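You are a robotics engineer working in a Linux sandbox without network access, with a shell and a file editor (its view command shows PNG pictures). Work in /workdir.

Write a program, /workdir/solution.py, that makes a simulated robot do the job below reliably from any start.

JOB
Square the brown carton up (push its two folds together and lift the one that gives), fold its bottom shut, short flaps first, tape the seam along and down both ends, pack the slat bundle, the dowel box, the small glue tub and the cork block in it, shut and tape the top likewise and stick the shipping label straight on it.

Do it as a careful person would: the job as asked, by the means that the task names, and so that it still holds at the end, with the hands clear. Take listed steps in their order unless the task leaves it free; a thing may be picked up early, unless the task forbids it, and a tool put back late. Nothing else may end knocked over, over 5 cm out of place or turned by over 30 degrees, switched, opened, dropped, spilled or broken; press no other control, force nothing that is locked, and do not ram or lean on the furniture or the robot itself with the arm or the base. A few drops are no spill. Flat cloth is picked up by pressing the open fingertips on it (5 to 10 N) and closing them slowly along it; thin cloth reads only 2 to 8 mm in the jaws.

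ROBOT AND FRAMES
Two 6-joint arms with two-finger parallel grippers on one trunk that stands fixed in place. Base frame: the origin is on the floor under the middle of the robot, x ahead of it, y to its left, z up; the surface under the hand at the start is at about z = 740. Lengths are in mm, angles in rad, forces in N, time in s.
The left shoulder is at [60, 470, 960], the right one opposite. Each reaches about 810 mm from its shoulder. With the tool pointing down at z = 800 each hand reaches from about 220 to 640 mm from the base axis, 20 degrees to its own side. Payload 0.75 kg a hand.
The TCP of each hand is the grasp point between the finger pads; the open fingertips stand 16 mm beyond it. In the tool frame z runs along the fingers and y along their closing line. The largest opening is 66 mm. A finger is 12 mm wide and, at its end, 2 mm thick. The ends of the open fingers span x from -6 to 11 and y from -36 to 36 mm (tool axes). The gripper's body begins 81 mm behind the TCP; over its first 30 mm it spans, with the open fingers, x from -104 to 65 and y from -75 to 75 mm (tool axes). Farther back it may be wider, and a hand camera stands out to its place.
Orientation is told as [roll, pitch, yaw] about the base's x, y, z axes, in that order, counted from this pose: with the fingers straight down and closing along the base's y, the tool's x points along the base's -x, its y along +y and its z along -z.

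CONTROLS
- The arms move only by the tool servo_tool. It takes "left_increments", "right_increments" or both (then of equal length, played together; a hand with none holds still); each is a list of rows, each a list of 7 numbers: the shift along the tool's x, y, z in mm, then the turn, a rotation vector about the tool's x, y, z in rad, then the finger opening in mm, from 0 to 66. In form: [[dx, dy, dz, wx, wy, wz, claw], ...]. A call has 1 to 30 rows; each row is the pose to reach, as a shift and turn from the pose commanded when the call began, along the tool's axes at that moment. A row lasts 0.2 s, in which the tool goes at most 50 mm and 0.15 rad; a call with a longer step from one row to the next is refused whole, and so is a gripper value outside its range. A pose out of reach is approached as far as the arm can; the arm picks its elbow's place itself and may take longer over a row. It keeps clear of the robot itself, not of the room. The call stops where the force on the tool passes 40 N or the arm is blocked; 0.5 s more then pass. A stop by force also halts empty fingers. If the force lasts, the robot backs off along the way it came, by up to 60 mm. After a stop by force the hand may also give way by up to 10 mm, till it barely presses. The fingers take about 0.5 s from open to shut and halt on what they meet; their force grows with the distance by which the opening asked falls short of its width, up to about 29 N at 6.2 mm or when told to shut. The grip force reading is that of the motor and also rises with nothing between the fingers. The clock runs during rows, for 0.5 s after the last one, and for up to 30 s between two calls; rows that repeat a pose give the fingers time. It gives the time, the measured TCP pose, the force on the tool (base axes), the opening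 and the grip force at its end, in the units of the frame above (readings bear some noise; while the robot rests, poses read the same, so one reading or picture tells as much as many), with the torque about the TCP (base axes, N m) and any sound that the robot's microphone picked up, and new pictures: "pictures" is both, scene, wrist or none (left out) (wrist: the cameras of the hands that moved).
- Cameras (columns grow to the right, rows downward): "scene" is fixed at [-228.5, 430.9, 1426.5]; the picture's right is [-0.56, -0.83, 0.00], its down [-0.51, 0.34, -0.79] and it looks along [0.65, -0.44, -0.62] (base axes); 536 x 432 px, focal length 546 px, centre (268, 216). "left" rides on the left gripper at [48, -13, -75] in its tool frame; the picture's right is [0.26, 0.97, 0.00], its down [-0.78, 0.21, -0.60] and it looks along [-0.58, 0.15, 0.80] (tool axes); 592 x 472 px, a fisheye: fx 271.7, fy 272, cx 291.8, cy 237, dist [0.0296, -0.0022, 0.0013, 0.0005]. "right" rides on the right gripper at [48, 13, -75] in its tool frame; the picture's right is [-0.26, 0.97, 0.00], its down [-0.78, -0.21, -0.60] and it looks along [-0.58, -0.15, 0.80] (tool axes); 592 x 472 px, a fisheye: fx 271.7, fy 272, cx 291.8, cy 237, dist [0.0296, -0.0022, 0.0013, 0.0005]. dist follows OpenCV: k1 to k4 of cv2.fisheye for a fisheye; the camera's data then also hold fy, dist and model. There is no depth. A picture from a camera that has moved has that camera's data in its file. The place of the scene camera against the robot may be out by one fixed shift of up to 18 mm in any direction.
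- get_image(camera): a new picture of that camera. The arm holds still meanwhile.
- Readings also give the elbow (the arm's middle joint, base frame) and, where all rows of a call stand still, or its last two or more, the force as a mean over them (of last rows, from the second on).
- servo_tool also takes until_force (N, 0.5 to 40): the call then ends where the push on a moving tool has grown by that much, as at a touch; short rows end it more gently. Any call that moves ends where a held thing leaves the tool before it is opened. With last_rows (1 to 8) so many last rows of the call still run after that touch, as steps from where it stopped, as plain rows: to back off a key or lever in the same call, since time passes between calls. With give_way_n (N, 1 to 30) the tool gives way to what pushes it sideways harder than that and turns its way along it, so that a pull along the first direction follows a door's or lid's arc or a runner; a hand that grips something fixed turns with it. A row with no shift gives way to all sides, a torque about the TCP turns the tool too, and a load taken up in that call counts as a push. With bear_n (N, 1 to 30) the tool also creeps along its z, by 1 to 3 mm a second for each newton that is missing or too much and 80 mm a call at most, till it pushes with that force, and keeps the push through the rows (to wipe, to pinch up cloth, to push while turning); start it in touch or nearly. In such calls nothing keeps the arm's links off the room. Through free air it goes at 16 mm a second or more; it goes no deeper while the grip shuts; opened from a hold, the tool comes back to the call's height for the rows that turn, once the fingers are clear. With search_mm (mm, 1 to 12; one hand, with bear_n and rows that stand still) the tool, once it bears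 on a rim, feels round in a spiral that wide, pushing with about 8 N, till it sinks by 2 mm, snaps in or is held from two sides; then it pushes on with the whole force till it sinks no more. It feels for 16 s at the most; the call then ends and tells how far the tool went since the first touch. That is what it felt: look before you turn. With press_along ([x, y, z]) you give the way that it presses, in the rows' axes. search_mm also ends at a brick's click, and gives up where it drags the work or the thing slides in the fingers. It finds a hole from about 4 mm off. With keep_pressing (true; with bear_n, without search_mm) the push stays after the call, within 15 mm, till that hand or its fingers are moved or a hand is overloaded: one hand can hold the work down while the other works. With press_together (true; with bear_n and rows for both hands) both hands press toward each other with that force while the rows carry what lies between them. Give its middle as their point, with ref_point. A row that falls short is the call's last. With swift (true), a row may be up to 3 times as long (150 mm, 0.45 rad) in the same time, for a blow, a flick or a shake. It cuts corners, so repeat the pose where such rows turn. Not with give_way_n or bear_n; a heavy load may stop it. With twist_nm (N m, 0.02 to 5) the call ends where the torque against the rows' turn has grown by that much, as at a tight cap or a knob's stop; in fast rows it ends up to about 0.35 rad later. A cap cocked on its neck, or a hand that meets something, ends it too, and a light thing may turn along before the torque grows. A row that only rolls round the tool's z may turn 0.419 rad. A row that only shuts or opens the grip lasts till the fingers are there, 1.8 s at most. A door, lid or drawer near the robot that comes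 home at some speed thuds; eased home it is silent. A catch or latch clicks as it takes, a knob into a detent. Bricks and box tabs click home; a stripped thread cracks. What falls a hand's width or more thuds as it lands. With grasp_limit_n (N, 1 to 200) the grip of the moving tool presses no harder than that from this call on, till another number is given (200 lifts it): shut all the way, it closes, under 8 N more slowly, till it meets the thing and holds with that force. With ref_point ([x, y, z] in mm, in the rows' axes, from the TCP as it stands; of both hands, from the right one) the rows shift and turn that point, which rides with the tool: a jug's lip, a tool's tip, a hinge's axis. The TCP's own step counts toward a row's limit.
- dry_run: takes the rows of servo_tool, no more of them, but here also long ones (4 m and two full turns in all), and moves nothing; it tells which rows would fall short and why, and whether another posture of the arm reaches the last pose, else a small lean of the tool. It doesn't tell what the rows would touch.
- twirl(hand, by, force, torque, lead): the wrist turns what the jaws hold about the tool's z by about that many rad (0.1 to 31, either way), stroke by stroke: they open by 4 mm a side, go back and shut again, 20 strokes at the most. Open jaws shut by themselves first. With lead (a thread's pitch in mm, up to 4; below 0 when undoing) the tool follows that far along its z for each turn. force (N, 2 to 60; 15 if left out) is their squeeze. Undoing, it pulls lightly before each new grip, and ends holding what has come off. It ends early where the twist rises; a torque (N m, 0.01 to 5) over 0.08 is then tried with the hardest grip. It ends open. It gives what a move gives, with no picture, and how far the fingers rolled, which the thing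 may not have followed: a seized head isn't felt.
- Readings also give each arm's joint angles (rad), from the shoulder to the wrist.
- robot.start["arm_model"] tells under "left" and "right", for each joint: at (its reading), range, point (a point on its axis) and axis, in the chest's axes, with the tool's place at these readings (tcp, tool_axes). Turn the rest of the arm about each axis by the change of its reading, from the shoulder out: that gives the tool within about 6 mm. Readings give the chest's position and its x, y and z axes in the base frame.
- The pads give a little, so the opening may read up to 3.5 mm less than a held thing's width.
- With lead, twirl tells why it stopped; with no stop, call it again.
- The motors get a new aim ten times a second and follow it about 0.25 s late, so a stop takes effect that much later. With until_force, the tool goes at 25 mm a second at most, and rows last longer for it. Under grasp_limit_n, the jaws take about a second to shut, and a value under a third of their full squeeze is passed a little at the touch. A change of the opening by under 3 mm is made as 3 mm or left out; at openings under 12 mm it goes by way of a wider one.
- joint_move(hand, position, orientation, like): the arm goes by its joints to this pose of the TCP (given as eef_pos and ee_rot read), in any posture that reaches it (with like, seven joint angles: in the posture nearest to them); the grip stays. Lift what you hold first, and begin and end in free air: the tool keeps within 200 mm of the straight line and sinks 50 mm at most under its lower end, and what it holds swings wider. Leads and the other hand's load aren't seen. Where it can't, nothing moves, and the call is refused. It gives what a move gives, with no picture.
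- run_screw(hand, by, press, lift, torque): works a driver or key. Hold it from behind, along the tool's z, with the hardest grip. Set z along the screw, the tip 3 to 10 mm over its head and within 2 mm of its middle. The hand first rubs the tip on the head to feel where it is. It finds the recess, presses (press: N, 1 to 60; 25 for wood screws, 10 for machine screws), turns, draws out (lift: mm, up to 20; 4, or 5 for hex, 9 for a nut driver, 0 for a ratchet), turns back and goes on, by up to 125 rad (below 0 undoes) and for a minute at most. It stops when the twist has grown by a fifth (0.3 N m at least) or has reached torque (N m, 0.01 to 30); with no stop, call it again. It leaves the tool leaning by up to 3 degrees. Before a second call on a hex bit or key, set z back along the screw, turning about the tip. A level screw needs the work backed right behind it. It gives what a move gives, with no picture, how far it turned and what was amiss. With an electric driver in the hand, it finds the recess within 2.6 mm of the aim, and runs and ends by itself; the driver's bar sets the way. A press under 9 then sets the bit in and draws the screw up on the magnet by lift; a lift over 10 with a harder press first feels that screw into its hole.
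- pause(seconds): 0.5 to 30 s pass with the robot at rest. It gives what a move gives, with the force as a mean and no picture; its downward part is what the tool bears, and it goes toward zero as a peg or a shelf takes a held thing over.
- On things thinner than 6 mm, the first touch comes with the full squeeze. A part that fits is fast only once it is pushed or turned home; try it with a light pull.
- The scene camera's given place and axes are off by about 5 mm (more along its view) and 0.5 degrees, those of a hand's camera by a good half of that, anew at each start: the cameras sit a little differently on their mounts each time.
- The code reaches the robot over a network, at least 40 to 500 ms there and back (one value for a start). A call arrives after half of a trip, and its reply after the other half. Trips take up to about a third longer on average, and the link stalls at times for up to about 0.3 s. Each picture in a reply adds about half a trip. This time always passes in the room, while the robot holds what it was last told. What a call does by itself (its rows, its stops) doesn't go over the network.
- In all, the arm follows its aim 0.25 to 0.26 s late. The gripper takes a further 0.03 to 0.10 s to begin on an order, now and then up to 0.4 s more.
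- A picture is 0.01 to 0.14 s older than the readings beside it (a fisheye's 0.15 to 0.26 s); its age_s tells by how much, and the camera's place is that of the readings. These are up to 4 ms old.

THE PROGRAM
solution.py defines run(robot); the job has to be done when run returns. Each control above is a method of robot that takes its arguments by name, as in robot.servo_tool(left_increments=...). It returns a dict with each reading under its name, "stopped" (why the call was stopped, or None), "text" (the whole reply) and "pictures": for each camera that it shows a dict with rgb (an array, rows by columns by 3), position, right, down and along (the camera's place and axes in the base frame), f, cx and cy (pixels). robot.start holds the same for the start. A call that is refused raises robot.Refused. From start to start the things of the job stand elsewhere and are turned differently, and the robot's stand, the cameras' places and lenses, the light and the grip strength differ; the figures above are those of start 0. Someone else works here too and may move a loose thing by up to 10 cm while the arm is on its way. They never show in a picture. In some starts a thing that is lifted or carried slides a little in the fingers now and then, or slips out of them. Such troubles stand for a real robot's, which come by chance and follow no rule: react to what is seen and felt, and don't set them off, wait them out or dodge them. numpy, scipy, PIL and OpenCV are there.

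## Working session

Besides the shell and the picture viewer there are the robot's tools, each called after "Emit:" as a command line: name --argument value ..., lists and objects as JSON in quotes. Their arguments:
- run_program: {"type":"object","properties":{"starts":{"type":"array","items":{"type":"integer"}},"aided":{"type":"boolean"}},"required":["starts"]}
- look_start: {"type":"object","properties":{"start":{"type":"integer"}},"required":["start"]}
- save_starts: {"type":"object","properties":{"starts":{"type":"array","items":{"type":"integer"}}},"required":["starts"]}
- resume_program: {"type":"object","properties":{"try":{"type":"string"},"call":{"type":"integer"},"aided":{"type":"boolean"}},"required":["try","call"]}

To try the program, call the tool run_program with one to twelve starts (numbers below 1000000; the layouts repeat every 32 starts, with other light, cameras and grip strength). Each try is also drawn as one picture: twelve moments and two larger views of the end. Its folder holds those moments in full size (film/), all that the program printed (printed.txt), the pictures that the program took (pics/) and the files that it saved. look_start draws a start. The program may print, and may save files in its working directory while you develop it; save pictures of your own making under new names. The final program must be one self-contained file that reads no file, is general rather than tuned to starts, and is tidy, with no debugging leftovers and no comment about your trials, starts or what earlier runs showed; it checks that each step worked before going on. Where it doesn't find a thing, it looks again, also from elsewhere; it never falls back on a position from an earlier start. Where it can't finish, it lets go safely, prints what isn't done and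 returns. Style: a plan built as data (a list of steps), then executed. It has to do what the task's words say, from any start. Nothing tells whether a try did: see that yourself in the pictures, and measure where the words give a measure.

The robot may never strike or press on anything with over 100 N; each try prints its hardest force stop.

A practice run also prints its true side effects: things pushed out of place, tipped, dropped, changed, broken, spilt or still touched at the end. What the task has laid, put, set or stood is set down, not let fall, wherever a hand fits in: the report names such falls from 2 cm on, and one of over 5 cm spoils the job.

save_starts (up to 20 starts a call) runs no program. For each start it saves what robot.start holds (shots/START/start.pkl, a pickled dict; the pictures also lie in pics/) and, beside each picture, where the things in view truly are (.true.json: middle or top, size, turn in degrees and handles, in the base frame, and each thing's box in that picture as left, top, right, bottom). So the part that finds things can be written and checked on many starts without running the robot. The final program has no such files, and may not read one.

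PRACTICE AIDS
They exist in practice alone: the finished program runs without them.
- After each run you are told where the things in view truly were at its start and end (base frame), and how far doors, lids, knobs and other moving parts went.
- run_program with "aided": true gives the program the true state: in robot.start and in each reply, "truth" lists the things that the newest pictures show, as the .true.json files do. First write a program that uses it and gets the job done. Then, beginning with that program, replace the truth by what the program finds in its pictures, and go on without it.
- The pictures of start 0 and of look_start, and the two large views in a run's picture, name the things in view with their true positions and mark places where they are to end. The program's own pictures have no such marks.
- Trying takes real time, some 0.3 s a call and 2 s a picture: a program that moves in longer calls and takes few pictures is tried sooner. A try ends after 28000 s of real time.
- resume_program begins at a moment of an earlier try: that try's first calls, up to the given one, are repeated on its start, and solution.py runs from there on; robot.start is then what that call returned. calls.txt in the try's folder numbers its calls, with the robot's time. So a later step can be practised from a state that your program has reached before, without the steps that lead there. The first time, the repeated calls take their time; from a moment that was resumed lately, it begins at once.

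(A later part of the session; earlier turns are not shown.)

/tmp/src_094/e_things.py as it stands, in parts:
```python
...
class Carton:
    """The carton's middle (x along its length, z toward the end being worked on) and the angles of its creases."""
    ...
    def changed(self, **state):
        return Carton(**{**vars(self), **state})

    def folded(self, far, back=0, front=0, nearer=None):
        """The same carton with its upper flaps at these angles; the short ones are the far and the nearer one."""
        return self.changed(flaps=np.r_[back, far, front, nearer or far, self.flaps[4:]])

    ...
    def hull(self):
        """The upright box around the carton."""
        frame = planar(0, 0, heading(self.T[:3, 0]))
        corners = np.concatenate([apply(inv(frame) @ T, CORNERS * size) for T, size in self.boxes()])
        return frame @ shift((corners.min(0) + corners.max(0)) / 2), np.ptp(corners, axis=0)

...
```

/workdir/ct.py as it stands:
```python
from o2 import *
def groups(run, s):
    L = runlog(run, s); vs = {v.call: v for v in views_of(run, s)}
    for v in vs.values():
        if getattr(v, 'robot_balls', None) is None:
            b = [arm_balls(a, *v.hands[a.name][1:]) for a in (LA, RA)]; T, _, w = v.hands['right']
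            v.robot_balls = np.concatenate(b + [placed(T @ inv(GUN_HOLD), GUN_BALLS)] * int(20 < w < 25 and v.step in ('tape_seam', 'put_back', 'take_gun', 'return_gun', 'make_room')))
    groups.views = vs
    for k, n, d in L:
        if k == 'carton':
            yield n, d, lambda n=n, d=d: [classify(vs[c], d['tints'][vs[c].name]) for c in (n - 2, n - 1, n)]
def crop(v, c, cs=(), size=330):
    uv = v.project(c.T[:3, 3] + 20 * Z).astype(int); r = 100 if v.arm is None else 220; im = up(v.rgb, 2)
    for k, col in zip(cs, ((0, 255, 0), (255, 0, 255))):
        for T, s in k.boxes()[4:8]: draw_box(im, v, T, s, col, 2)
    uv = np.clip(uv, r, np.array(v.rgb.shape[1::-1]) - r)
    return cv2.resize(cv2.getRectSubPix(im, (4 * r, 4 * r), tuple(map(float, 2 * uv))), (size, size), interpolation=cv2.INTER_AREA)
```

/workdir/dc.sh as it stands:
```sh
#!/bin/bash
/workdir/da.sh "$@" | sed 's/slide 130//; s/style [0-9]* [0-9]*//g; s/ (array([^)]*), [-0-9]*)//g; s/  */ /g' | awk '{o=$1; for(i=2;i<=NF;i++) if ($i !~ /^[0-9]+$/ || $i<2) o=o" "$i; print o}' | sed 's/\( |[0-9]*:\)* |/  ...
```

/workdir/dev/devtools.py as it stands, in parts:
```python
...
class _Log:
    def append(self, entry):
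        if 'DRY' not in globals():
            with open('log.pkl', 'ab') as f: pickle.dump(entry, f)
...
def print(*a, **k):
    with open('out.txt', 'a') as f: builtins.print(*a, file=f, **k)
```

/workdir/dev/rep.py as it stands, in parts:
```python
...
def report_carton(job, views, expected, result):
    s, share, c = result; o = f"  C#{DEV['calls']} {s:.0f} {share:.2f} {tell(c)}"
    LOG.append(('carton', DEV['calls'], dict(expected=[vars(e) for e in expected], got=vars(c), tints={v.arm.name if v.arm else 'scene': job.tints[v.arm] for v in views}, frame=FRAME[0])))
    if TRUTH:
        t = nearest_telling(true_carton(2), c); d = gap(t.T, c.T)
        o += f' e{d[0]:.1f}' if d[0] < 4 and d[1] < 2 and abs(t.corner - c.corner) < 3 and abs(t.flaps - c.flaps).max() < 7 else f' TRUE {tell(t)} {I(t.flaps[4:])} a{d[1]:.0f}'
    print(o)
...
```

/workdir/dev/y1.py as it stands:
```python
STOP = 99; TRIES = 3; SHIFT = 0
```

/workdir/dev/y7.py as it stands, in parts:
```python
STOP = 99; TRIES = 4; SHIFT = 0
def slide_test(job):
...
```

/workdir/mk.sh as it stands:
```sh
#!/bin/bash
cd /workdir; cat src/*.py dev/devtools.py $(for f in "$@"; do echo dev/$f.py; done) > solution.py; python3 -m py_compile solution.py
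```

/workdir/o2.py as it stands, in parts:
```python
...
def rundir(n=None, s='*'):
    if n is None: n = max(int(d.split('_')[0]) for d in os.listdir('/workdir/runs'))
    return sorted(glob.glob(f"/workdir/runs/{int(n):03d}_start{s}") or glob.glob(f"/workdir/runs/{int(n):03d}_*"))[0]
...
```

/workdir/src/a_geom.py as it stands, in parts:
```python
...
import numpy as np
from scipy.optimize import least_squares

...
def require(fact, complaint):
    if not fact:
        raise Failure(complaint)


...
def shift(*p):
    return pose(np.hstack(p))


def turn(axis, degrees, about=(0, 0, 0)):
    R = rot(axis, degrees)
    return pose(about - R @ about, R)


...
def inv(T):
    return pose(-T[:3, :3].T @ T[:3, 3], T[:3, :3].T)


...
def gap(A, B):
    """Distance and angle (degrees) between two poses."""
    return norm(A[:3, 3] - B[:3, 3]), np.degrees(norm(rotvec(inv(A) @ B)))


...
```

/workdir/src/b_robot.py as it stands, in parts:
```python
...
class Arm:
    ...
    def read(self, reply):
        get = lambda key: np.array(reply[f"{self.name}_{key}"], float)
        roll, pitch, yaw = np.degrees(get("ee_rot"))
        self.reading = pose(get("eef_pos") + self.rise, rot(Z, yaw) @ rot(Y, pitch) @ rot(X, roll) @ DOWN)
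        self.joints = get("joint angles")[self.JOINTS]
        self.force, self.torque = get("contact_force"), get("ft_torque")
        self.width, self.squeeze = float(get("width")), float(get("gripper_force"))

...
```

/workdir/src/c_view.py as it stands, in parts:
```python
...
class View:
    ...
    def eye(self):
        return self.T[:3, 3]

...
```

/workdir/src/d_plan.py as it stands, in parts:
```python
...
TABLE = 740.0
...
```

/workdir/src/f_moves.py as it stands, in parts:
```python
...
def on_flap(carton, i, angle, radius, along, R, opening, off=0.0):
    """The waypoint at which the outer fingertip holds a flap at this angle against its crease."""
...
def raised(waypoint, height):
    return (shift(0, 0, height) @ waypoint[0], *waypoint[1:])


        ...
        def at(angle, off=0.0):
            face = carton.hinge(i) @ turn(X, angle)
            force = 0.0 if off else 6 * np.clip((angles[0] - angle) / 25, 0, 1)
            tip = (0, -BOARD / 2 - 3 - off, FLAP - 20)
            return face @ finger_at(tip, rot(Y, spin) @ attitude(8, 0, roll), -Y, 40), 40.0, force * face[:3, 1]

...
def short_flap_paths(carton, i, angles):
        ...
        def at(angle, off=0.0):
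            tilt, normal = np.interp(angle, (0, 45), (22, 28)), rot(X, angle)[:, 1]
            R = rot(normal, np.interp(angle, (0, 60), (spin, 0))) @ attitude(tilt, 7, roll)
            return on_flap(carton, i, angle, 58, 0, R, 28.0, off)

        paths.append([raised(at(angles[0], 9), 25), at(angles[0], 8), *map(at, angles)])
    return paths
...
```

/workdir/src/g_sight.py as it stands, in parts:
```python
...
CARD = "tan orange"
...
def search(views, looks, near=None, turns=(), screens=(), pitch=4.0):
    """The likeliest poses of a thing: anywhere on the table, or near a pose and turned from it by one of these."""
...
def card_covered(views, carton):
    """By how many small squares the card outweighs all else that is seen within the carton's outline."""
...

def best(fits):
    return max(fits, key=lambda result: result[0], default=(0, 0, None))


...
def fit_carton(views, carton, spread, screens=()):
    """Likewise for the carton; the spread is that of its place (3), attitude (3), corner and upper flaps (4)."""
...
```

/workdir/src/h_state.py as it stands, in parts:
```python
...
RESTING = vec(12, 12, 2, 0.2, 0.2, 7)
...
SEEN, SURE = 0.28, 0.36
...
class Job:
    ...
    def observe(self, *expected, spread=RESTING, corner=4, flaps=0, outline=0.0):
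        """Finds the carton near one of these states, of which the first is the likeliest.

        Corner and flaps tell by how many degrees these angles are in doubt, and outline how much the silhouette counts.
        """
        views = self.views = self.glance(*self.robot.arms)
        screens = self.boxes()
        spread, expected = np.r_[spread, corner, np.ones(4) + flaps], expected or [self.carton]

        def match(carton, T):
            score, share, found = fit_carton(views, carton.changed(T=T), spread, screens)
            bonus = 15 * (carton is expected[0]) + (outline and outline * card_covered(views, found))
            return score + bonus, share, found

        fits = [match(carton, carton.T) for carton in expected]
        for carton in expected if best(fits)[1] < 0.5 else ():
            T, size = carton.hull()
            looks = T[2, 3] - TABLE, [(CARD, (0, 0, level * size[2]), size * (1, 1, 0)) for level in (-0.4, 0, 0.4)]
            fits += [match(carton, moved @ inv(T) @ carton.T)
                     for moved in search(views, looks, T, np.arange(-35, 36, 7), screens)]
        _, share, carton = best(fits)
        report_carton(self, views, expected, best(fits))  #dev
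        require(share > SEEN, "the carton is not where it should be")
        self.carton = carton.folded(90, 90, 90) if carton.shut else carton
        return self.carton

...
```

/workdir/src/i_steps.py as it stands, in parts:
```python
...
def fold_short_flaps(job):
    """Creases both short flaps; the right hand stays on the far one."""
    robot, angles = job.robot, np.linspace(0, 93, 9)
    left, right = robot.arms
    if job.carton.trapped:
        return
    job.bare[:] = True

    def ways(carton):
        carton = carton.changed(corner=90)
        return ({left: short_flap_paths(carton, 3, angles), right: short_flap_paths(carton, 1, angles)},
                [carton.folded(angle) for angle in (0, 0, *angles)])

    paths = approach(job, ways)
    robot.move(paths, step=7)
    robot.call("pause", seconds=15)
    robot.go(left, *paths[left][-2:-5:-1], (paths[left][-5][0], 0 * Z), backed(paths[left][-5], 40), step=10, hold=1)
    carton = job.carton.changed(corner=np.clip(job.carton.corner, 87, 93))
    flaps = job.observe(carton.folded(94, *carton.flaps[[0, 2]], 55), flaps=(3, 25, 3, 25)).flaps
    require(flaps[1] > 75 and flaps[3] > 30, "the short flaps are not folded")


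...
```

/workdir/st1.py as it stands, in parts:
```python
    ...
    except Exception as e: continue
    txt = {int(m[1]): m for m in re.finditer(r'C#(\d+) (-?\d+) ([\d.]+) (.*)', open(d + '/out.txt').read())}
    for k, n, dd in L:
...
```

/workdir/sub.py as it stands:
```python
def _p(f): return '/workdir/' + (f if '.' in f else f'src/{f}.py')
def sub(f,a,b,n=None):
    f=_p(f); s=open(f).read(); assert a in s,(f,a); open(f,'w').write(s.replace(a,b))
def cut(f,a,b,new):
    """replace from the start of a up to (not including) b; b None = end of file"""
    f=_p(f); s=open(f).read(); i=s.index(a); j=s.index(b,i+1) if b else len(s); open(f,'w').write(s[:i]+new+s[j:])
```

```bash
cd /workdir && cat > /tmp/e.py <<'EOF'
from sub import *
sub('a_geom', "from scipy.optimize import least_squares", "from scipy.optimize import least_squares, minimize")
sub('g_sight', '''def best(fits):''', '''def carton_guesses(views, carton, screens):
    """Poses to which the carton may have slid: where its outline covers the most card, and where card fills its hull."""
    def moved(x):
        return shift(x[0], x[1], 0) @ turn(Z, x[2] / 3, carton.T[:3, 3]) @ carton.T

    found = minimize(lambda x: -card_covered(views, carton.changed(T=moved(x))), np.zeros(3), method="Nelder-Mead",
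                     options=dict(initial_simplex=60 * np.eye(4, 3, -1), xatol=4, fatol=50))
    T, size = carton.hull()
    looks = T[2, 3] - TABLE, [(CARD, (0, 0, level * size[2]), size * (1, 1, 0)) for level in (-0.4, 0, 0.4)]
    hulls = search(views, looks, T, np.arange(-35, 36, 7), screens)
    return [moved(found.x), *(hull @ inv(T) @ carton.T for hull in hulls)]


def best(fits):''')
cut('h_state', "        for carton in expected if best(fits)[1] < 0.5 else ():", "        self.carton = carton.folded(90, 90, 90) if", '''        if best(fits)[1] < 0.5:
            fits += [match(carton, T) for carton in expected for T in carton_guesses(views, carton, screens)]
        score, share, carton = best(fits)
        report_carton(self, views, expected, best(fits))  #dev
        moved = min(gap(carton.T, one.T)[0] for one in expected) > 25
        require(score > -15 and share > (0.45 if moved else SEEN), "the carton is not where it should be")
''')
sub('f_moves', '''            return on_flap(carton, i, angle, 58, 0, R, 28.0, off)

        paths.append([raised(at(angles[0], 9), 25), at(angles[0], 8), *map(at, angles)])''', '''            return on_flap(carton, i, angle, 58, 0, R, 38.0 if off else 28.0, off)

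        paths.append([raised(at(angles[0], 14), 30), at(angles[0], 13), *map(at, angles)])''')
sub('i_steps', '''    flaps = job.observe(carton.folded(94, *carton.flaps[[0, 2]], 55), flaps=(3, 25, 3, 25)).flaps
''', '''    flaps = job.observe(carton.folded(94, *carton.flaps[[0, 2]], 55), carton, flaps=(3, 25, 3, 25)).flaps
''')
sub('dev/y1.py', 'TRIES = 3', 'TRIES = 4')
EOF
./py /tmp/e.py; awk 'length > 120' src/*.py | grep -v '#dev$'; ./mk.sh rep y1; ./dc.sh 'range(32)'
```

```text
    """Poses to which the carton may have slid: where its outline covers the most card, and where card fills its hull."""
0 |1: slide |4: 0 0 |11:
1 |1: spot gun 9.1 |4: 0 0 |6: spot tub 8.0 |11:
2 |1: spot slat 8.0 spot gun 10.0 |4: 0 0 |11:
3 |1: spot gun 9.1 |4: 0 0 |11:
4 |1: spot slat 8.0 |4: 0 0 |7: drag cork 18.2 |11:
5 |1: spot slat 8.0 spot gun 3.6 |4: 0 0 |11:
6 |1: spot slat 8.0 spot gun 4.6 |4: 0 0 |11:
7 |1: spot gun -2.3 |4: 0 0 |7: spot cork 8.0 |11:
8 |4: 0 0 |11:
9 |1: spot slat 6.7 spot gun 10.0 |4: 0 0 |11:
10 |1: spot gun 5.1 |4: 0 0 |11:
11 |1: spot slat 8.0 spot gun 10.0 |4: 0 0 |7: drag cork 12.0 |11:
12 |4: drag slat 5.2 0 0 |11:
13 |1: spot slat 7.0 spot gun 10.0 |4: 0 0 |11:
14 |1: spot gun -3.5 |4: 0 0 |7: drag cork 18.8 |11:
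15 |1: spot gun 9.3 |4: 0 0 |6: spot tub 8.0 |11:
16 |1: spot dowel 8.0 spot gun 9.7 |4: 0 0 |11:
17 |1: spot gun 10.0 slide |4: 0 0 |11:
18 |1: spot slat 7.0 spot gun -4.0 |4: 0 0 |11:
19 |1: spot tub 8.0 1 |4: 0 0 |11:
20 |1: spot gun 10.0 |4: 0 0 |11:
21 |1: spot slat -2.0 |4: 0 0 |11:
22 |1: spot tub 8.0 spot gun -6.3 (19s) |4: 0 0 |11:
23 |1: spot tub 8.0 spot gun 7.2 (18s) |4: 0 0 |11:
24 |1: spot gun 10.0 |4: drag slat 15.5 0 0 |11:
25 |4: 0 0 |11:
26 |1: spot cork 8.0 spot gun 10.0 |4: 0 0 |11:
27 |1: spot gun 10.0 |4: spot slat 8.0 0 0 |11:
28 |1: spot gun 10.0 |4: 0 0 |11:
29 |1: spot dowel 6.5 spot gun 10.0 |4: 0 0 |10: HANDS CLOSE bare |11:
30 |1: spot gun 8.2 |4: 0 0 |6: spot tub 8.0 |11:
31 |1: spot gun 10.0 |4: 0 0 |11:
```

```bash
cd /workdir && cat > /tmp/e.py <<'EOF'
from sub import *
sub('g_sight', '"""Poses to which the carton may have slid: where its outline covers the most card, and where card fills its hull."""', '"""Where the carton may have slid to: where its outline covers the most card, and where card fills its hull."""')
EOF
./py /tmp/e.py; cat > st4.py <<'EOF'
from ct import *
import re
run = int(sys.argv[1]); cnt = [0, 0]
for s in eval(sys.argv[2]):
    txt = {int(m[1]): m for m in re.finditer(r'C#(\d+) (-?\d+) ([\d.]+) (.*)', open(rundir(run, s) + '/out.txt').read())}
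    for n, d, vf in groups(run, s):
        exp = [Carton(**e) for e in d['expected']]; got = Carton(**d['got'])
        if exp[0].flaps[3] == 55:
            views = vf(); sp = np.r_[RESTING, 4, 4, 26, 4, 26]
            a = fit_carton(views, exp[0], sp); b = fit_carton(views, exp[0].changed(flaps=exp[0].flaps * (1, 0, 1, 0, 1, 1, 1, 1)), sp)
            print(s, n, 'fold', round(a[0] + 15), a[2].flaps[:4].round(), 'unfold', round(b[0]), b[2].flaps[:4].round())
        elif n in txt and float(txt[n][3]) < 0.5:
            views = vf(); sp = np.r_[RESTING, 4, np.ones(4)]; a = fit_carton(views, got, sp); cnt[0] += 1
            for e in exp:
                b = fit_carton(views, e.changed(T=carton_guesses(views, e, [])[0]), sp)
                if b[0] > a[0] and gap(b[2].T, got.T)[0] > 4: print(s, n, groups.views[n].step, 'beats', round(a[0]), round(b[0]), np.round(gap(b[2].T, got.T))); cnt[1] += 1
print(cnt)
EOF
export OMP_NUM_THREADS=1; (./py st4.py 108 'range(224,229)' > /tmp/a.txt 2>&1 &  ./py st4.py 108 'range(229,234)' > /tmp/b.txt 2>&1; wait); cat /tmp/a.txt /tmp/b.txt
```

```text
224 134 fold 280 [-1. 97. -2. 57.] unfold 184 [-1. 55. -2. 57.]
224 469 fold 176 [ 0. 97. -5. 55.] unfold 80 [ 0. 55. -5. 54.]
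225 169 fold 321 [-1. 98.  1. 59.] unfold 203 [-1. 53.  1. 59.]
225 574 fold 250 [-0. 98. -2. 57.] unfold 175 [ 0. 54. -2. 57.]
226 181 fold 276 [-1. 95. -2. 55.] unfold 170 [-1. 54. -2. 55.]
226 534 fold 189 [ 0. 96. -0. 57.] unfold 96 [-0. 54. -0. 56.]
227 187 fold 256 [ -1. 104.  -1.  59.] unfold 159 [-1. 54. -1. 59.]
227 562 fold 211 [ 1. 97.  0. 56.] unfold 115 [ 1. 60.  1. 56.]
228 233 fold 252 [-0. 99. -1. 57.] unfold 175 [-0. 35. -1. 56.]
228 594 fold 232 [ 1. 97.  1. 55.] unfold 171 [ 1. 55.  0. 55.]
[13, 0]
229 197 fold 270 [-1. 98.  2. 57.] unfold 172 [-1. 54.  5. 57.]
229 533 fold 184 [ 0. 96. -3. 56.] unfold 111 [ 0. 54. -3. 55.]
230 185 fold 283 [-1. 98. -3. 58.] unfold 183 [-1. 42. -3. 57.]
230 548 fold 176 [ 1. 96. -1. 56.] unfold 89 [ 1. 55. -2. 55.]
231 144 fold 318 [-2. 96. -1. 57.] unfold 261 [-2. 36. -2. 56.]
231 516 fold 205 [-1. 99. -2. 56.] unfold 158 [-1. 56. -2. 55.]
232 117 fold 287 [-3. 97. -1. 59.] unfold 200 [-3. 38. -1. 58.]
232 457 fold 161 [-0. 95. -1. 59.] unfold 91 [-0. 54. -0. 58.]
233 176 fold 138 [-1. 97. -2. 57.] unfold 73 [-2. 54. -2. 56.]
233 537 fold 91 [-0. 96. -0. 56.] unfold 39 [-1. 59. -1. 55.]
[13, 0]
```

```bash
cd /workdir && ./mk.sh rep y1 && mkdir -p bak/src_109 && cp src/*.py bak/src_109/
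```

```text
(no output)
```

Emit:
run_program --starts '[236,237,238,239,240,241,242,243,244,245,246,247]' --aided true

```text
start 236: the program ran to its end; ended at 1379 s after 706 calls; force stops 0; side effects: none; picture: runs/109_start236/film.png
truly, at the start (base frame, mm): brown carton middle [487.0, 77.0, 742.0], turned -92.0 degrees; slat bundle middle [690.0, 188.0, 755.0], turned 97.0 degrees; brown carton inside top [448.0, 78.0, 818.0], turned -92.0 degrees; dowel box middle [393.0, 274.0, 757.0], turned -18.0 degrees; small glue tub middle [594.0, 371.0, 757.0], turned -146.0 degrees; cork block middle [486.0, 302.0, 754.0], turned -81.0 degrees; shipping label middle [543.0, -495.0, 815.0], turned -90.0 degrees; brown carton back bottom flap middle [399.0, -70.0, 751.0], turned to 0.0 degrees (shut 90.0, open 0.0); brown carton right bottom flap middle [401.0, -105.0, 744.0], turned to -0.0 degrees (shut 90.0, open 0.0); brown carton back wall middle [482.0, -73.0, 751.0], turned to 178.0 degrees (shut 90.0, open 0.0); brown carton right wall middle [481.0, -108.0, 744.0], turned to 2.0 degrees (shut 90.0, open 0.0); brown carton front bottom flap middle [404.0, 80.0, 742.0], turned to 0.0 degrees (shut 90.0, open 0.0); brown carton left bottom flap middle [409.0, 115.0, 748.0], turned to 0.0 degrees (shut 90.0, open 0.0); brown carton back top flap middle [566.0, -76.0, 751.0], turned to 0.0 degrees (shut 90.0, open 0.0); brown carton right top flap middle [561.0, -111.0, 744.0], turned to -0.0 degrees (shut 90.0, open 0.0); brown carton left wall middle [488.0, 112.0, 748.0], turned to 2.0 degrees (shut 90.0, open 0.0)
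truly, at the end (base frame, mm): brown carton middle [366.0, -136.0, 787.0], turned 145.0 degrees; shipping label middle [386.0, -93.0, 835.0], turned 52.0 degrees; red tape gun middle [522.0, -354.0, 769.0], turned 0.0 degrees; label feeder middle [569.0, -495.0, 777.0], turned -90.0 degrees; brown carton front top flap middle [388.0, -105.0, 833.0], turned to 90.2 degrees (shut 90.0, open 0.0); brown carton left top flap middle [467.0, -115.0, 829.0], turned to 89.8 degrees (shut 90.0, open 0.0); brown carton left wall middle [499.0, -135.0, 787.0], turned to 87.4 degrees (shut 90.0, open 0.0); brown carton back top flap middle [427.0, -38.0, 833.0], turned to 90.1 degrees (shut 90.0, open 0.0)
truly, parts that move: brown carton back bottom flap turns from 90 (shut) to 0 (open) degrees: 0 at the start, -8.8 to 90.3 on the way, 90 at the end; brown carton right bottom flap turns from 90 (shut) to 0 (open) degrees: -0 at the start, -0 to 98.6 on the way, 89.7 at the end; brown carton back wall turns from 90 (shut) to 0 (open) degrees: 178 at the start, 45 to 178 on the way, 92.6 at the end; brown carton right wall turns from 90 (shut) to 0 (open) degrees: 2 at the start, 2 to 135 on the way, 87.4 at the end; brown carton front bottom flap turns from 90 (shut) to 0 (open) degrees: 0 at the start, -1.5 to 90.3 on the way, 90 at the end; brown carton left bottom flap turns from 90 (shut) to 0 (open) degrees: 0 at the start, 0 to 98.1 on the way, 89.7 at the end; brown carton back top flap turns from 90 (shut) to 0 (open) degrees: 0 at the start, -2.9 to 90.3 on the way, 90.1 at the end; brown carton right top flap turns from 90 (shut) to 0 (open) degrees: -0 at the start, -0 to 102.3 on the way, 89.8 at the end

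start 237: the program ran to its end; ended at 1545 s after 799 calls; force stops 0; side effects: none; picture: runs/109_start237/film.png
truly, at the start (base frame, mm): brown carton middle [416.0, 151.0, 742.0], turned -98.0 degrees; slat bundle middle [381.0, 344.0, 755.0], turned -22.0 degrees; brown carton inside top [377.0, 156.0, 818.0], turned -98.0 degrees; dowel box middle [387.0, 486.0, 757.0], turned -150.0 degrees; small glue tub middle [497.0, 478.0, 757.0], turned -12.0 degrees; cork block middle [548.0, 347.0, 754.0], turned 54.0 degrees; shipping label middle [450.0, -406.0, 815.0], turned -127.0 degrees; brown carton back bottom flap middle [312.0, 14.0, 751.0], turned to 0.0 degrees (shut 90.0, open 0.0); brown carton back wall middle [395.0, 2.0, 751.0], turned to 178.0 degrees (shut 90.0, open 0.0); brown carton left bottom flap middle [341.0, 196.0, 748.0], turned to 0.0 degrees (shut 90.0, open 0.0); brown carton back top flap middle [478.0, -9.0, 751.0], turned to 0.0 degrees (shut 90.0, open 0.0); brown carton left wall middle [421.0, 185.0, 748.0], turned to 2.0 degrees (shut 90.0, open 0.0); brown carton front bottom flap middle [333.0, 162.0, 742.0], turned to 0.0 degrees (shut 90.0, open 0.0); brown carton left top flap middle [500.0, 175.0, 748.0], turned to 0.0 degrees (shut 90.0, open 0.0); red tape gun middle [469.0, -195.0, 769.0], turned 6.0 degrees; brown carton front top flap middle [499.0, 139.0, 742.0], turned to 0.0 degrees (shut 90.0, open 0.0)
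truly, at the end (base frame, mm): brown carton middle [426.0, -17.0, 787.0], turned 147.0 degrees; brown carton inside top [467.0, 48.0, 748.0], turned 147.0 degrees; shipping label middle [449.0, 23.0, 835.0], turned 56.0 degrees; label feeder middle [470.0, -421.0, 777.0], turned -127.0 degrees; red tape gun middle [468.0, -191.0, 769.0], turned 8.0 degrees; brown carton right top flap middle [403.0, 90.0, 829.0], turned to 89.8 degrees (shut 90.0, open 0.0); brown carton right wall middle [371.0, 110.0, 787.0], turned to 87.4 degrees (shut 90.0, open 0.0); brown carton back top flap middle [483.0, 84.0, 833.0], turned to 90.1 degrees (shut 90.0, open 0.0); brown carton back wall middle [503.0, 116.0, 787.0], turned to 92.6 degrees (shut 90.0, open 0.0)
truly, parts that move: brown carton back bottom flap turns from 90 (shut) to 0 (open) degrees: 0 at the start, -8.3 to 90.3 on the way, 90 at the end; brown carton back wall turns from 90 (shut) to 0 (open) degrees: 178 at the start, 45 to 178 on the way, 92.6 at the end; brown carton left bottom flap turns from 90 (shut) to 0 (open) degrees: 0 at the start, 0 to 96.6 on the way, 89.7 at the end; brown carton back top flap turns from 90 (shut) to 0 (open) degrees: 0 at the start, -4.4 to 90.3 on the way, 90.1 at the end; brown carton left wall turns from 90 (shut) to 0 (open) degrees: 2 at the start, 2 to 135 on the way, 87.4 at the end; brown carton front bottom flap turns from 90 (shut) to 0 (open) degrees: 0 at the start, -1.5 to 90.3 on the way, 90 at the end; brown carton left top flap turns from 90 (shut) to 0 (open) degrees: 0 at the start, 0 to 98.4 on the way, 89.8 at the end; brown carton front top flap turns from 90 (shut) to 0 (open) degrees: 0 at the start, -0.5 to 90.3 on the way, 90.1 at the end

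start 238: the program ran to its end; ended at 1766 s after 904 calls; force stops 0; side effects: none; picture: runs/109_start238/film.png
truly, at the start (base frame, mm): brown carton middle [451.0, 176.0, 742.0], turned -93.0 degrees; slat bundle middle [652.0, 448.0, 755.0], turned -98.0 degrees; brown carton inside top [412.0, 178.0, 818.0], turned -93.0 degrees; dowel box middle [559.0, 525.0, 757.0], turned -79.0 degrees; small glue tub middle [511.0, 415.0, 757.0], turned -160.0 degrees; cork block middle [653.0, 209.0, 754.0], turned -118.0 degrees; shipping label middle [543.0, -395.0, 815.0], turned -90.0 degrees; brown carton back bottom flap middle [360.0, 31.0, 751.0], turned to 0.0 degrees (shut 90.0, open 0.0); brown carton back wall middle [444.0, 27.0, 751.0], turned to 178.0 degrees (shut 90.0, open 0.0); brown carton left wall middle [453.0, 211.0, 748.0], turned to 2.0 degrees (shut 90.0, open 0.0); brown carton left bottom flap middle [373.0, 215.0, 748.0], turned to 0.0 degrees (shut 90.0, open 0.0); brown carton front bottom flap middle [368.0, 181.0, 742.0], turned to 0.0 degrees (shut 90.0, open 0.0); brown carton left top flap middle [533.0, 207.0, 748.0], turned to 0.0 degrees (shut 90.0, open 0.0); brown carton back top flap middle [528.0, 22.0, 751.0], turned to 0.0 degrees (shut 90.0, open 0.0); brown carton front top flap middle [535.0, 172.0, 742.0], turned to 0.0 degrees (shut 90.0, open 0.0); red tape gun middle [512.0, -241.0, 769.0], turned 10.0 degrees
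truly, at the end (base frame, mm): brown carton middle [438.0, -31.0, 787.0], turned 146.0 degrees; brown carton inside top [480.0, 33.0, 748.0], turned 146.0 degrees; shipping label middle [455.0, 8.0, 835.0], turned -124.0 degrees; label feeder middle [569.0, -395.0, 777.0], turned -90.0 degrees; red tape gun middle [517.0, -242.0, 769.0], turned 8.0 degrees; brown carton right top flap middle [417.0, 77.0, 829.0], turned to 89.8 degrees (shut 90.0, open 0.0); brown carton right wall middle [384.0, 97.0, 787.0], turned to 87.4 degrees (shut 90.0, open 0.0); brown carton back top flap middle [496.0, 69.0, 833.0], turned to 90.1 degrees (shut 90.0, open 0.0); brown carton back wall middle [517.0, 101.0, 787.0], turned to 92.6 degrees (shut 90.0, open 0.0)
truly, parts that move: brown carton back bottom flap turns from 90 (shut) to 0 (open) degrees: 0 at the start, -6.5 to 90.3 on the way, 90 at the end; brown carton back wall turns from 90 (shut) to 0 (open) degrees: 178 at the start, 45 to 178 on the way, 92.6 at the end; brown carton left wall turns from 90 (shut) to 0 (open) degrees: 2 at the start, 2 to 135 on the way, 87.4 at the end; brown carton left bottom flap turns from 90 (shut) to 0 (open) degrees: 0 at the start, 0 to 96 on the way, 89.7 at the end; brown carton front bottom flap turns from 90 (shut) to 0 (open) degrees: 0 at the start, -1.5 to 90.3 on the way, 90 at the end; brown carton left top flap turns from 90 (shut) to 0 (open) degrees: 0 at the start, 0 to 96.8 on the way, 89.8 at the end; brown carton back top flap turns from 90 (shut) to 0 (open) degrees: 0 at the start, -3.8 to 90.3 on the way, 90.1 at the end; brown carton front top flap turns from 90 (shut) to 0 (open) degrees: 0 at the start, 0 to 90.3 on the way, 90.1 at the end

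start 239: the program ran to its end; ended at 1533 s after 791 calls; force stops 0; side effects: none; picture: runs/109_start239/film.png
truly, at the start (base frame, mm): brown carton middle [433.0, 75.0, 742.0], turned -90.0 degrees; slat bundle middle [451.0, 364.0, 755.0], turned -178.0 degrees; brown carton inside top [393.0, 75.0, 818.0], turned -90.0 degrees; dowel box middle [431.0, 476.0, 757.0], turned 71.0 degrees; small glue tub middle [609.0, 54.0, 757.0], turned 3.0 degrees; cork block middle [610.0, 206.0, 754.0], turned 98.0 degrees; shipping label middle [493.0, -445.0, 815.0], turned -90.0 degrees; brown carton back bottom flap middle [349.0, -75.0, 751.0], turned to 0.0 degrees (shut 90.0, open 0.0); brown carton back wall middle [433.0, -75.0, 751.0], turned to 178.0 degrees (shut 90.0, open 0.0); brown carton front bottom flap middle [349.0, 75.0, 742.0], turned to 0.0 degrees (shut 90.0, open 0.0); brown carton left bottom flap middle [353.0, 110.0, 748.0], turned to 0.0 degrees (shut 90.0, open 0.0); brown carton left wall middle [433.0, 110.0, 748.0], turned to 2.0 degrees (shut 90.0, open 0.0); brown carton back top flap middle [517.0, -75.0, 751.0], turned to 0.0 degrees (shut 90.0, open 0.0); brown carton left top flap middle [513.0, 110.0, 748.0], turned to 0.0 degrees (shut 90.0, open 0.0); brown carton front top flap middle [517.0, 75.0, 742.0], turned to 0.0 degrees (shut 90.0, open 0.0); red tape gun middle [462.0, -291.0, 769.0], turned 10.0 degrees
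truly, at the end (base frame, mm): brown carton middle [354.0, -126.0, 787.0], turned 148.0 degrees; shipping label middle [377.0, -86.0, 835.0], turned -122.0 degrees; label feeder middle [519.0, -445.0, 777.0], turned -90.0 degrees; red tape gun middle [466.0, -296.0, 769.0], turned 6.0 degrees; brown carton front top flap middle [374.0, -93.0, 833.0], turned to 90.1 degrees (shut 90.0, open 0.0); brown carton left top flap middle [455.0, -99.0, 829.0], turned to 89.8 degrees (shut 90.0, open 0.0); brown carton left wall middle [488.0, -119.0, 787.0], turned to 88.6 degrees (shut 90.0, open 0.0); brown carton back top flap middle [412.0, -26.0, 833.0], turned to 90.1 degrees (shut 90.0, open 0.0); brown carton right top flap middle [331.0, -20.0, 829.0], turned to 89.8 degrees (shut 90.0, open 0.0)
truly, parts that move: brown carton back bottom flap turns from 90 (shut) to 0 (open) degrees: 0 at the start, -7 to 90.3 on the way, 90 at the end; brown carton back wall turns from 90 (shut) to 0 (open) degrees: 178 at the start, 45 to 178 on the way, 91.4 at the end; brown carton front bottom flap turns from 90 (shut) to 0 (open) degrees: 0 at the start, -1.5 to 90.3 on the way, 90 at the end; brown carton left bottom flap turns from 90 (shut) to 0 (open) degrees: 0 at the start, 0 to 93.4 on the way, 89.7 at the end; brown carton left wall turns from 90 (shut) to 0 (open) degrees: 2 at the start, 2 to 135 on the way, 88.6 at the end; brown carton back top flap turns from 90 (shut) to 0 (open) degrees: 0 at the start, -4.1 to 90.3 on the way, 90.1 at the end; brown carton left top flap turns from 90 (shut) to 0 (open) degrees: 0 at the start, 0 to 100.1 on the way, 89.8 at the end; brown carton front top flap turns from 90 (shut) to 0 (open) degrees: 0 at the start, -0.4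 to 90.3 on the way, 90.1 at the end

start 240: the program ran to its end; ended at 1538 s after 822 calls; force stops 0; side effects: none; picture: runs/109_start240/film.png
truly, at the start (base frame, mm): brown carton middle [353.0, 137.0, 742.0], turned -97.0 degrees; slat bundle middle [572.0, 187.0, 755.0], turned 80.0 degrees; brown carton inside top [314.0, 142.0, 818.0], turned -97.0 degrees; dowel box middle [343.0, 318.0, 757.0], turned 163.0 degrees; small glue tub middle [555.0, 487.0, 757.0], turned -68.0 degrees; cork block middle [389.0, 450.0, 754.0], turned 29.0 degrees; shipping label middle [404.0, -354.0, 815.0], turned -95.0 degrees; brown carton back bottom flap middle [251.0, -1.0, 751.0], turned to 0.0 degrees (shut 90.0, open 0.0); brown carton back wall middle [334.0, -12.0, 751.0], turned to 178.0 degrees (shut 90.0, open 0.0); brown carton back top flap middle [417.0, -23.0, 751.0], turned to 0.0 degrees (shut 90.0, open 0.0); brown carton front bottom flap middle [270.0, 147.0, 742.0], turned to 0.0 degrees (shut 90.0, open 0.0); brown carton left bottom flap middle [278.0, 182.0, 748.0], turned to 0.0 degrees (shut 90.0, open 0.0); brown carton left wall middle [357.0, 172.0, 748.0], turned to 2.0 degrees (shut 90.0, open 0.0); brown carton front top flap middle [436.0, 126.0, 742.0], turned to 0.0 degrees (shut 90.0, open 0.0); brown carton left top flap middle [437.0, 161.0, 748.0], turned to 0.0 degrees (shut 90.0, open 0.0); red tape gun middle [447.0, -185.0, 769.0], turned 6.0 degrees
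truly, at the end (base frame, mm): brown carton middle [418.0, -21.0, 787.0], turned 147.0 degrees; brown carton inside top [459.0, 43.0, 748.0], turned 147.0 degrees; shipping label middle [439.0, 13.0, 835.0], turned -123.0 degrees; label feeder middle [430.0, -356.0, 777.0], turned -95.0 degrees; red tape gun middle [447.0, -183.0, 769.0], turned 8.0 degrees; brown carton right top flap middle [396.0, 86.0, 829.0], turned to 89.8 degrees (shut 90.0, open 0.0); brown carton right wall middle [363.0, 106.0, 787.0], turned to 87.5 degrees (shut 90.0, open 0.0); brown carton back top flap middle [475.0, 79.0, 833.0], turned to 90.1 degrees (shut 90.0, open 0.0); brown carton back wall middle [496.0, 111.0, 787.0], turned to 92.5 degrees (shut 90.0, open 0.0)
truly, parts that move: brown carton back bottom flap turns from 90 (shut) to 0 (open) degrees: 0 at the start, -4.6 to 90.3 on the way, 90 at the end; brown carton back wall turns from 90 (shut) to 0 (open) degrees: 178 at the start, 45 to 178 on the way, 92.5 at the end; brown carton back top flap turns from 90 (shut) to 0 (open) degrees: 0 at the start, -3.8 to 90.3 on the way, 90.1 at the end; brown carton front bottom flap turns from 90 (shut) to 0 (open) degrees: 0 at the start, -1.4 to 90.3 on the way, 90 at the end; brown carton left bottom flap turns from 90 (shut) to 0 (open) degrees: 0 at the start, 0 to 95.3 on the way, 89.7 at the end; brown carton left wall turns from 90 (shut) to 0 (open) degrees: 2 at the start, 2 to 135 on the way, 87.5 at the end; brown carton front top flap turns from 90 (shut) to 0 (open) degrees: 0 at the start, -1.3 to 90.3 on the way, 90.1 at the end; brown carton left top flap turns from 90 (shut) to 0 (open) degrees: 0 at the start, 0 to 97.1 on the way, 89.8 at the end

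start 241: the program ran to its end; ended at 1797 s after 877 calls; force stops 0; side effects: none; picture: runs/109_start241/film.png
truly, at the start (base frame, mm): brown carton middle [403.0, 99.0, 742.0], turned -69.0 degrees; slat bundle middle [372.0, 326.0, 755.0], turned 153.0 degrees; brown carton inside top [366.0, 85.0, 818.0], turned -69.0 degrees; dowel box middle [437.0, 462.0, 757.0], turned -92.0 degrees; small glue tub middle [581.0, 483.0, 757.0], turned 152.0 degrees; cork block middle [622.0, 192.0, 754.0], turned 114.0 degrees; shipping label middle [394.0, -417.0, 815.0], turned -116.0 degrees; brown carton back bottom flap middle [378.0, -71.0, 751.0], turned to 0.0 degrees (shut 90.0, open 0.0); brown carton front bottom flap middle [325.0, 69.0, 742.0], turned to 0.0 degrees (shut 90.0, open 0.0); brown carton left bottom flap middle [316.0, 103.0, 748.0], turned to 0.0 degrees (shut 90.0, open 0.0); brown carton back wall middle [457.0, -41.0, 751.0], turned to 178.0 degrees (shut 90.0, open 0.0); brown carton left wall middle [391.0, 132.0, 748.0], turned to 2.0 degrees (shut 90.0, open 0.0); brown carton left top flap middle [466.0, 160.0, 748.0], turned to 0.0 degrees (shut 90.0, open 0.0); brown carton back top flap middle [535.0, -11.0, 751.0], turned to 0.0 degrees (shut 90.0, open 0.0); brown carton front top flap middle [482.0, 129.0, 742.0], turned to 0.0 degrees (shut 90.0, open 0.0)
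truly, at the end (base frame, mm): brown carton middle [426.0, -23.0, 787.0], turned 147.0 degrees; brown carton inside top [468.0, 41.0, 748.0], turned 147.0 degrees; shipping label middle [446.0, 14.0, 835.0], turned 55.0 degrees; label feeder middle [417.0, -429.0, 777.0], turned -116.0 degrees; red tape gun middle [533.0, -238.0, 769.0], turned 0.0 degrees; brown carton right top flap middle [406.0, 83.0, 829.0], turned to 89.8 degrees (shut 90.0, open 0.0); brown carton right wall middle [374.0, 103.0, 787.0], turned to 89.4 degrees (shut 90.0, open 0.0); brown carton back top flap middle [488.0, 75.0, 833.0], turned to 90.1 degrees (shut 90.0, open 0.0); brown carton back wall middle [509.0, 107.0, 787.0], turned to 90.6 degrees (shut 90.0, open 0.0)
truly, parts that move: brown carton back bottom flap turns from 90 (shut) to 0 (open) degrees: 0 at the start, -6.2 to 90.3 on the way, 90 at the end; brown carton front bottom flap turns from 90 (shut) to 0 (open) degrees: 0 at the start, -1.5 to 90.3 on the way, 90 at the end; brown carton left bottom flap turns from 90 (shut) to 0 (open) degrees: 0 at the start, 0 to 93.5 on the way, 89.7 at the end; brown carton back wall turns from 90 (shut) to 0 (open) degrees: 178 at the start, 45 to 178 on the way, 90.6 at the end; brown carton left wall turns from 90 (shut) to 0 (open) degrees: 2 at the start, 2 to 135 on the way, 89.4 at the end; brown carton left top flap turns from 90 (shut) to 0 (open) degrees: 0 at the start, 0 to 95.5 on the way, 89.8 at the end; brown carton back top flap turns from 90 (shut) to 0 (open) degrees: 0 at the start, -3.6 to 90.3 on the way, 90.1 at the end; brown carton front top flap turns from 90 (shut) to 0 (open) degrees: 0 at the start, -0.4 to 90.3 on the way, 90.1 at the end

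start 242: the program ran to its end; ended at 1651 s after 820 calls; force stops 0; side effects: none; picture: runs/109_start242/film.png
truly, at the start (base frame, mm): slat bundle middle [427.0, 387.0, 755.0], turned 166.0 degrees; brown carton inside top [429.0, 208.0, 818.0], turned -106.0 degrees; dowel box middle [373.0, 518.0, 757.0], turned -90.0 degrees; small glue tub middle [509.0, 478.0, 757.0], turned -71.0 degrees; cork block middle [554.0, 576.0, 754.0], turned -11.0 degrees; shipping label middle [489.0, -359.0, 815.0], turned -89.0 degrees; brown carton back bottom flap middle [346.0, 76.0, 751.0], turned to 0.0 degrees (shut 90.0, open 0.0); brown carton back wall middle [427.0, 53.0, 751.0], turned to 178.0 degrees (shut 90.0, open 0.0); brown carton front bottom flap middle [387.0, 220.0, 742.0], turned to 0.0 degrees (shut 90.0, open 0.0); brown carton back top flap middle [508.0, 30.0, 751.0], turned to 0.0 degrees (shut 90.0, open 0.0); brown carton left bottom flap middle [400.0, 253.0, 748.0], turned to 0.0 degrees (shut 90.0, open 0.0); brown carton left wall middle [477.0, 231.0, 748.0], turned to 2.0 degrees (shut 90.0, open 0.0); brown carton front top flap middle [548.0, 175.0, 742.0], turned to 0.0 degrees (shut 90.0, open 0.0); brown carton left top flap middle [554.0, 210.0, 748.0], turned to 0.0 degrees (shut 90.0, open 0.0); red tape gun middle [542.0, -156.0, 769.0], turned 0.0 degrees
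truly, at the end (base frame, mm): brown carton middle [438.0, -30.0, 787.0], turned 146.0 degrees; brown carton inside top [481.0, 34.0, 748.0], turned 146.0 degrees; shipping label middle [459.0, 9.0, 835.0], turned -123.0 degrees; label feeder middle [515.0, -359.0, 777.0], turned -89.0 degrees; brown carton right top flap middle [418.0, 77.0, 829.0], turned to 89.8 degrees (shut 90.0, open 0.0); brown carton right wall middle [386.0, 97.0, 787.0], turned to 88.1 degrees (shut 90.0, open 0.0); brown carton back top flap middle [498.0, 69.0, 833.0], turned to 90.1 degrees (shut 90.0, open 0.0); brown carton back wall middle [519.0, 101.0, 787.0], turned to 91.9 degrees (shut 90.0, open 0.0); red tape gun middle [544.0, -155.0, 769.0], turned 1.0 degrees
truly, parts that move: brown carton back bottom flap turns from 90 (shut) to 0 (open) degrees: 0 at the start, -6.4 to 90.3 on the way, 90 at the end; brown carton back wall turns from 90 (shut) to 0 (open) degrees: 178 at the start, 45 to 178 on the way, 91.9 at the end; brown carton front bottom flap turns from 90 (shut) to 0 (open) degrees: 0 at the start, -1.5 to 90.3 on the way, 90 at the end; brown carton back top flap turns from 90 (shut) to 0 (open) degrees: 0 at the start, -2.8 to 90.3 on the way, 90.1 at the end; brown carton left bottom flap turns from 90 (shut) to 0 (open) degrees: 0 at the start, 0 to 92.8 on the way, 89.7 at the end; brown carton left wall turns from 90 (shut) to 0 (open) degrees: 2 at the start, 2 to 135 on the way, 88.1 at the end; brown carton front top flap turns from 90 (shut) to 0 (open) degrees: 0 at the start, -0.2 to 90.3 on the way, 90.1 at the end; brown carton left top flap turns from 90 (shut) to 0 (open) degrees: 0 at the start, 0 to 98.7 on the way, 89.8 at the end

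start 243: the program ran to its end; ended at 1527 s after 761 calls; force stops 0; side effects: none; picture: runs/109_start243/film.png
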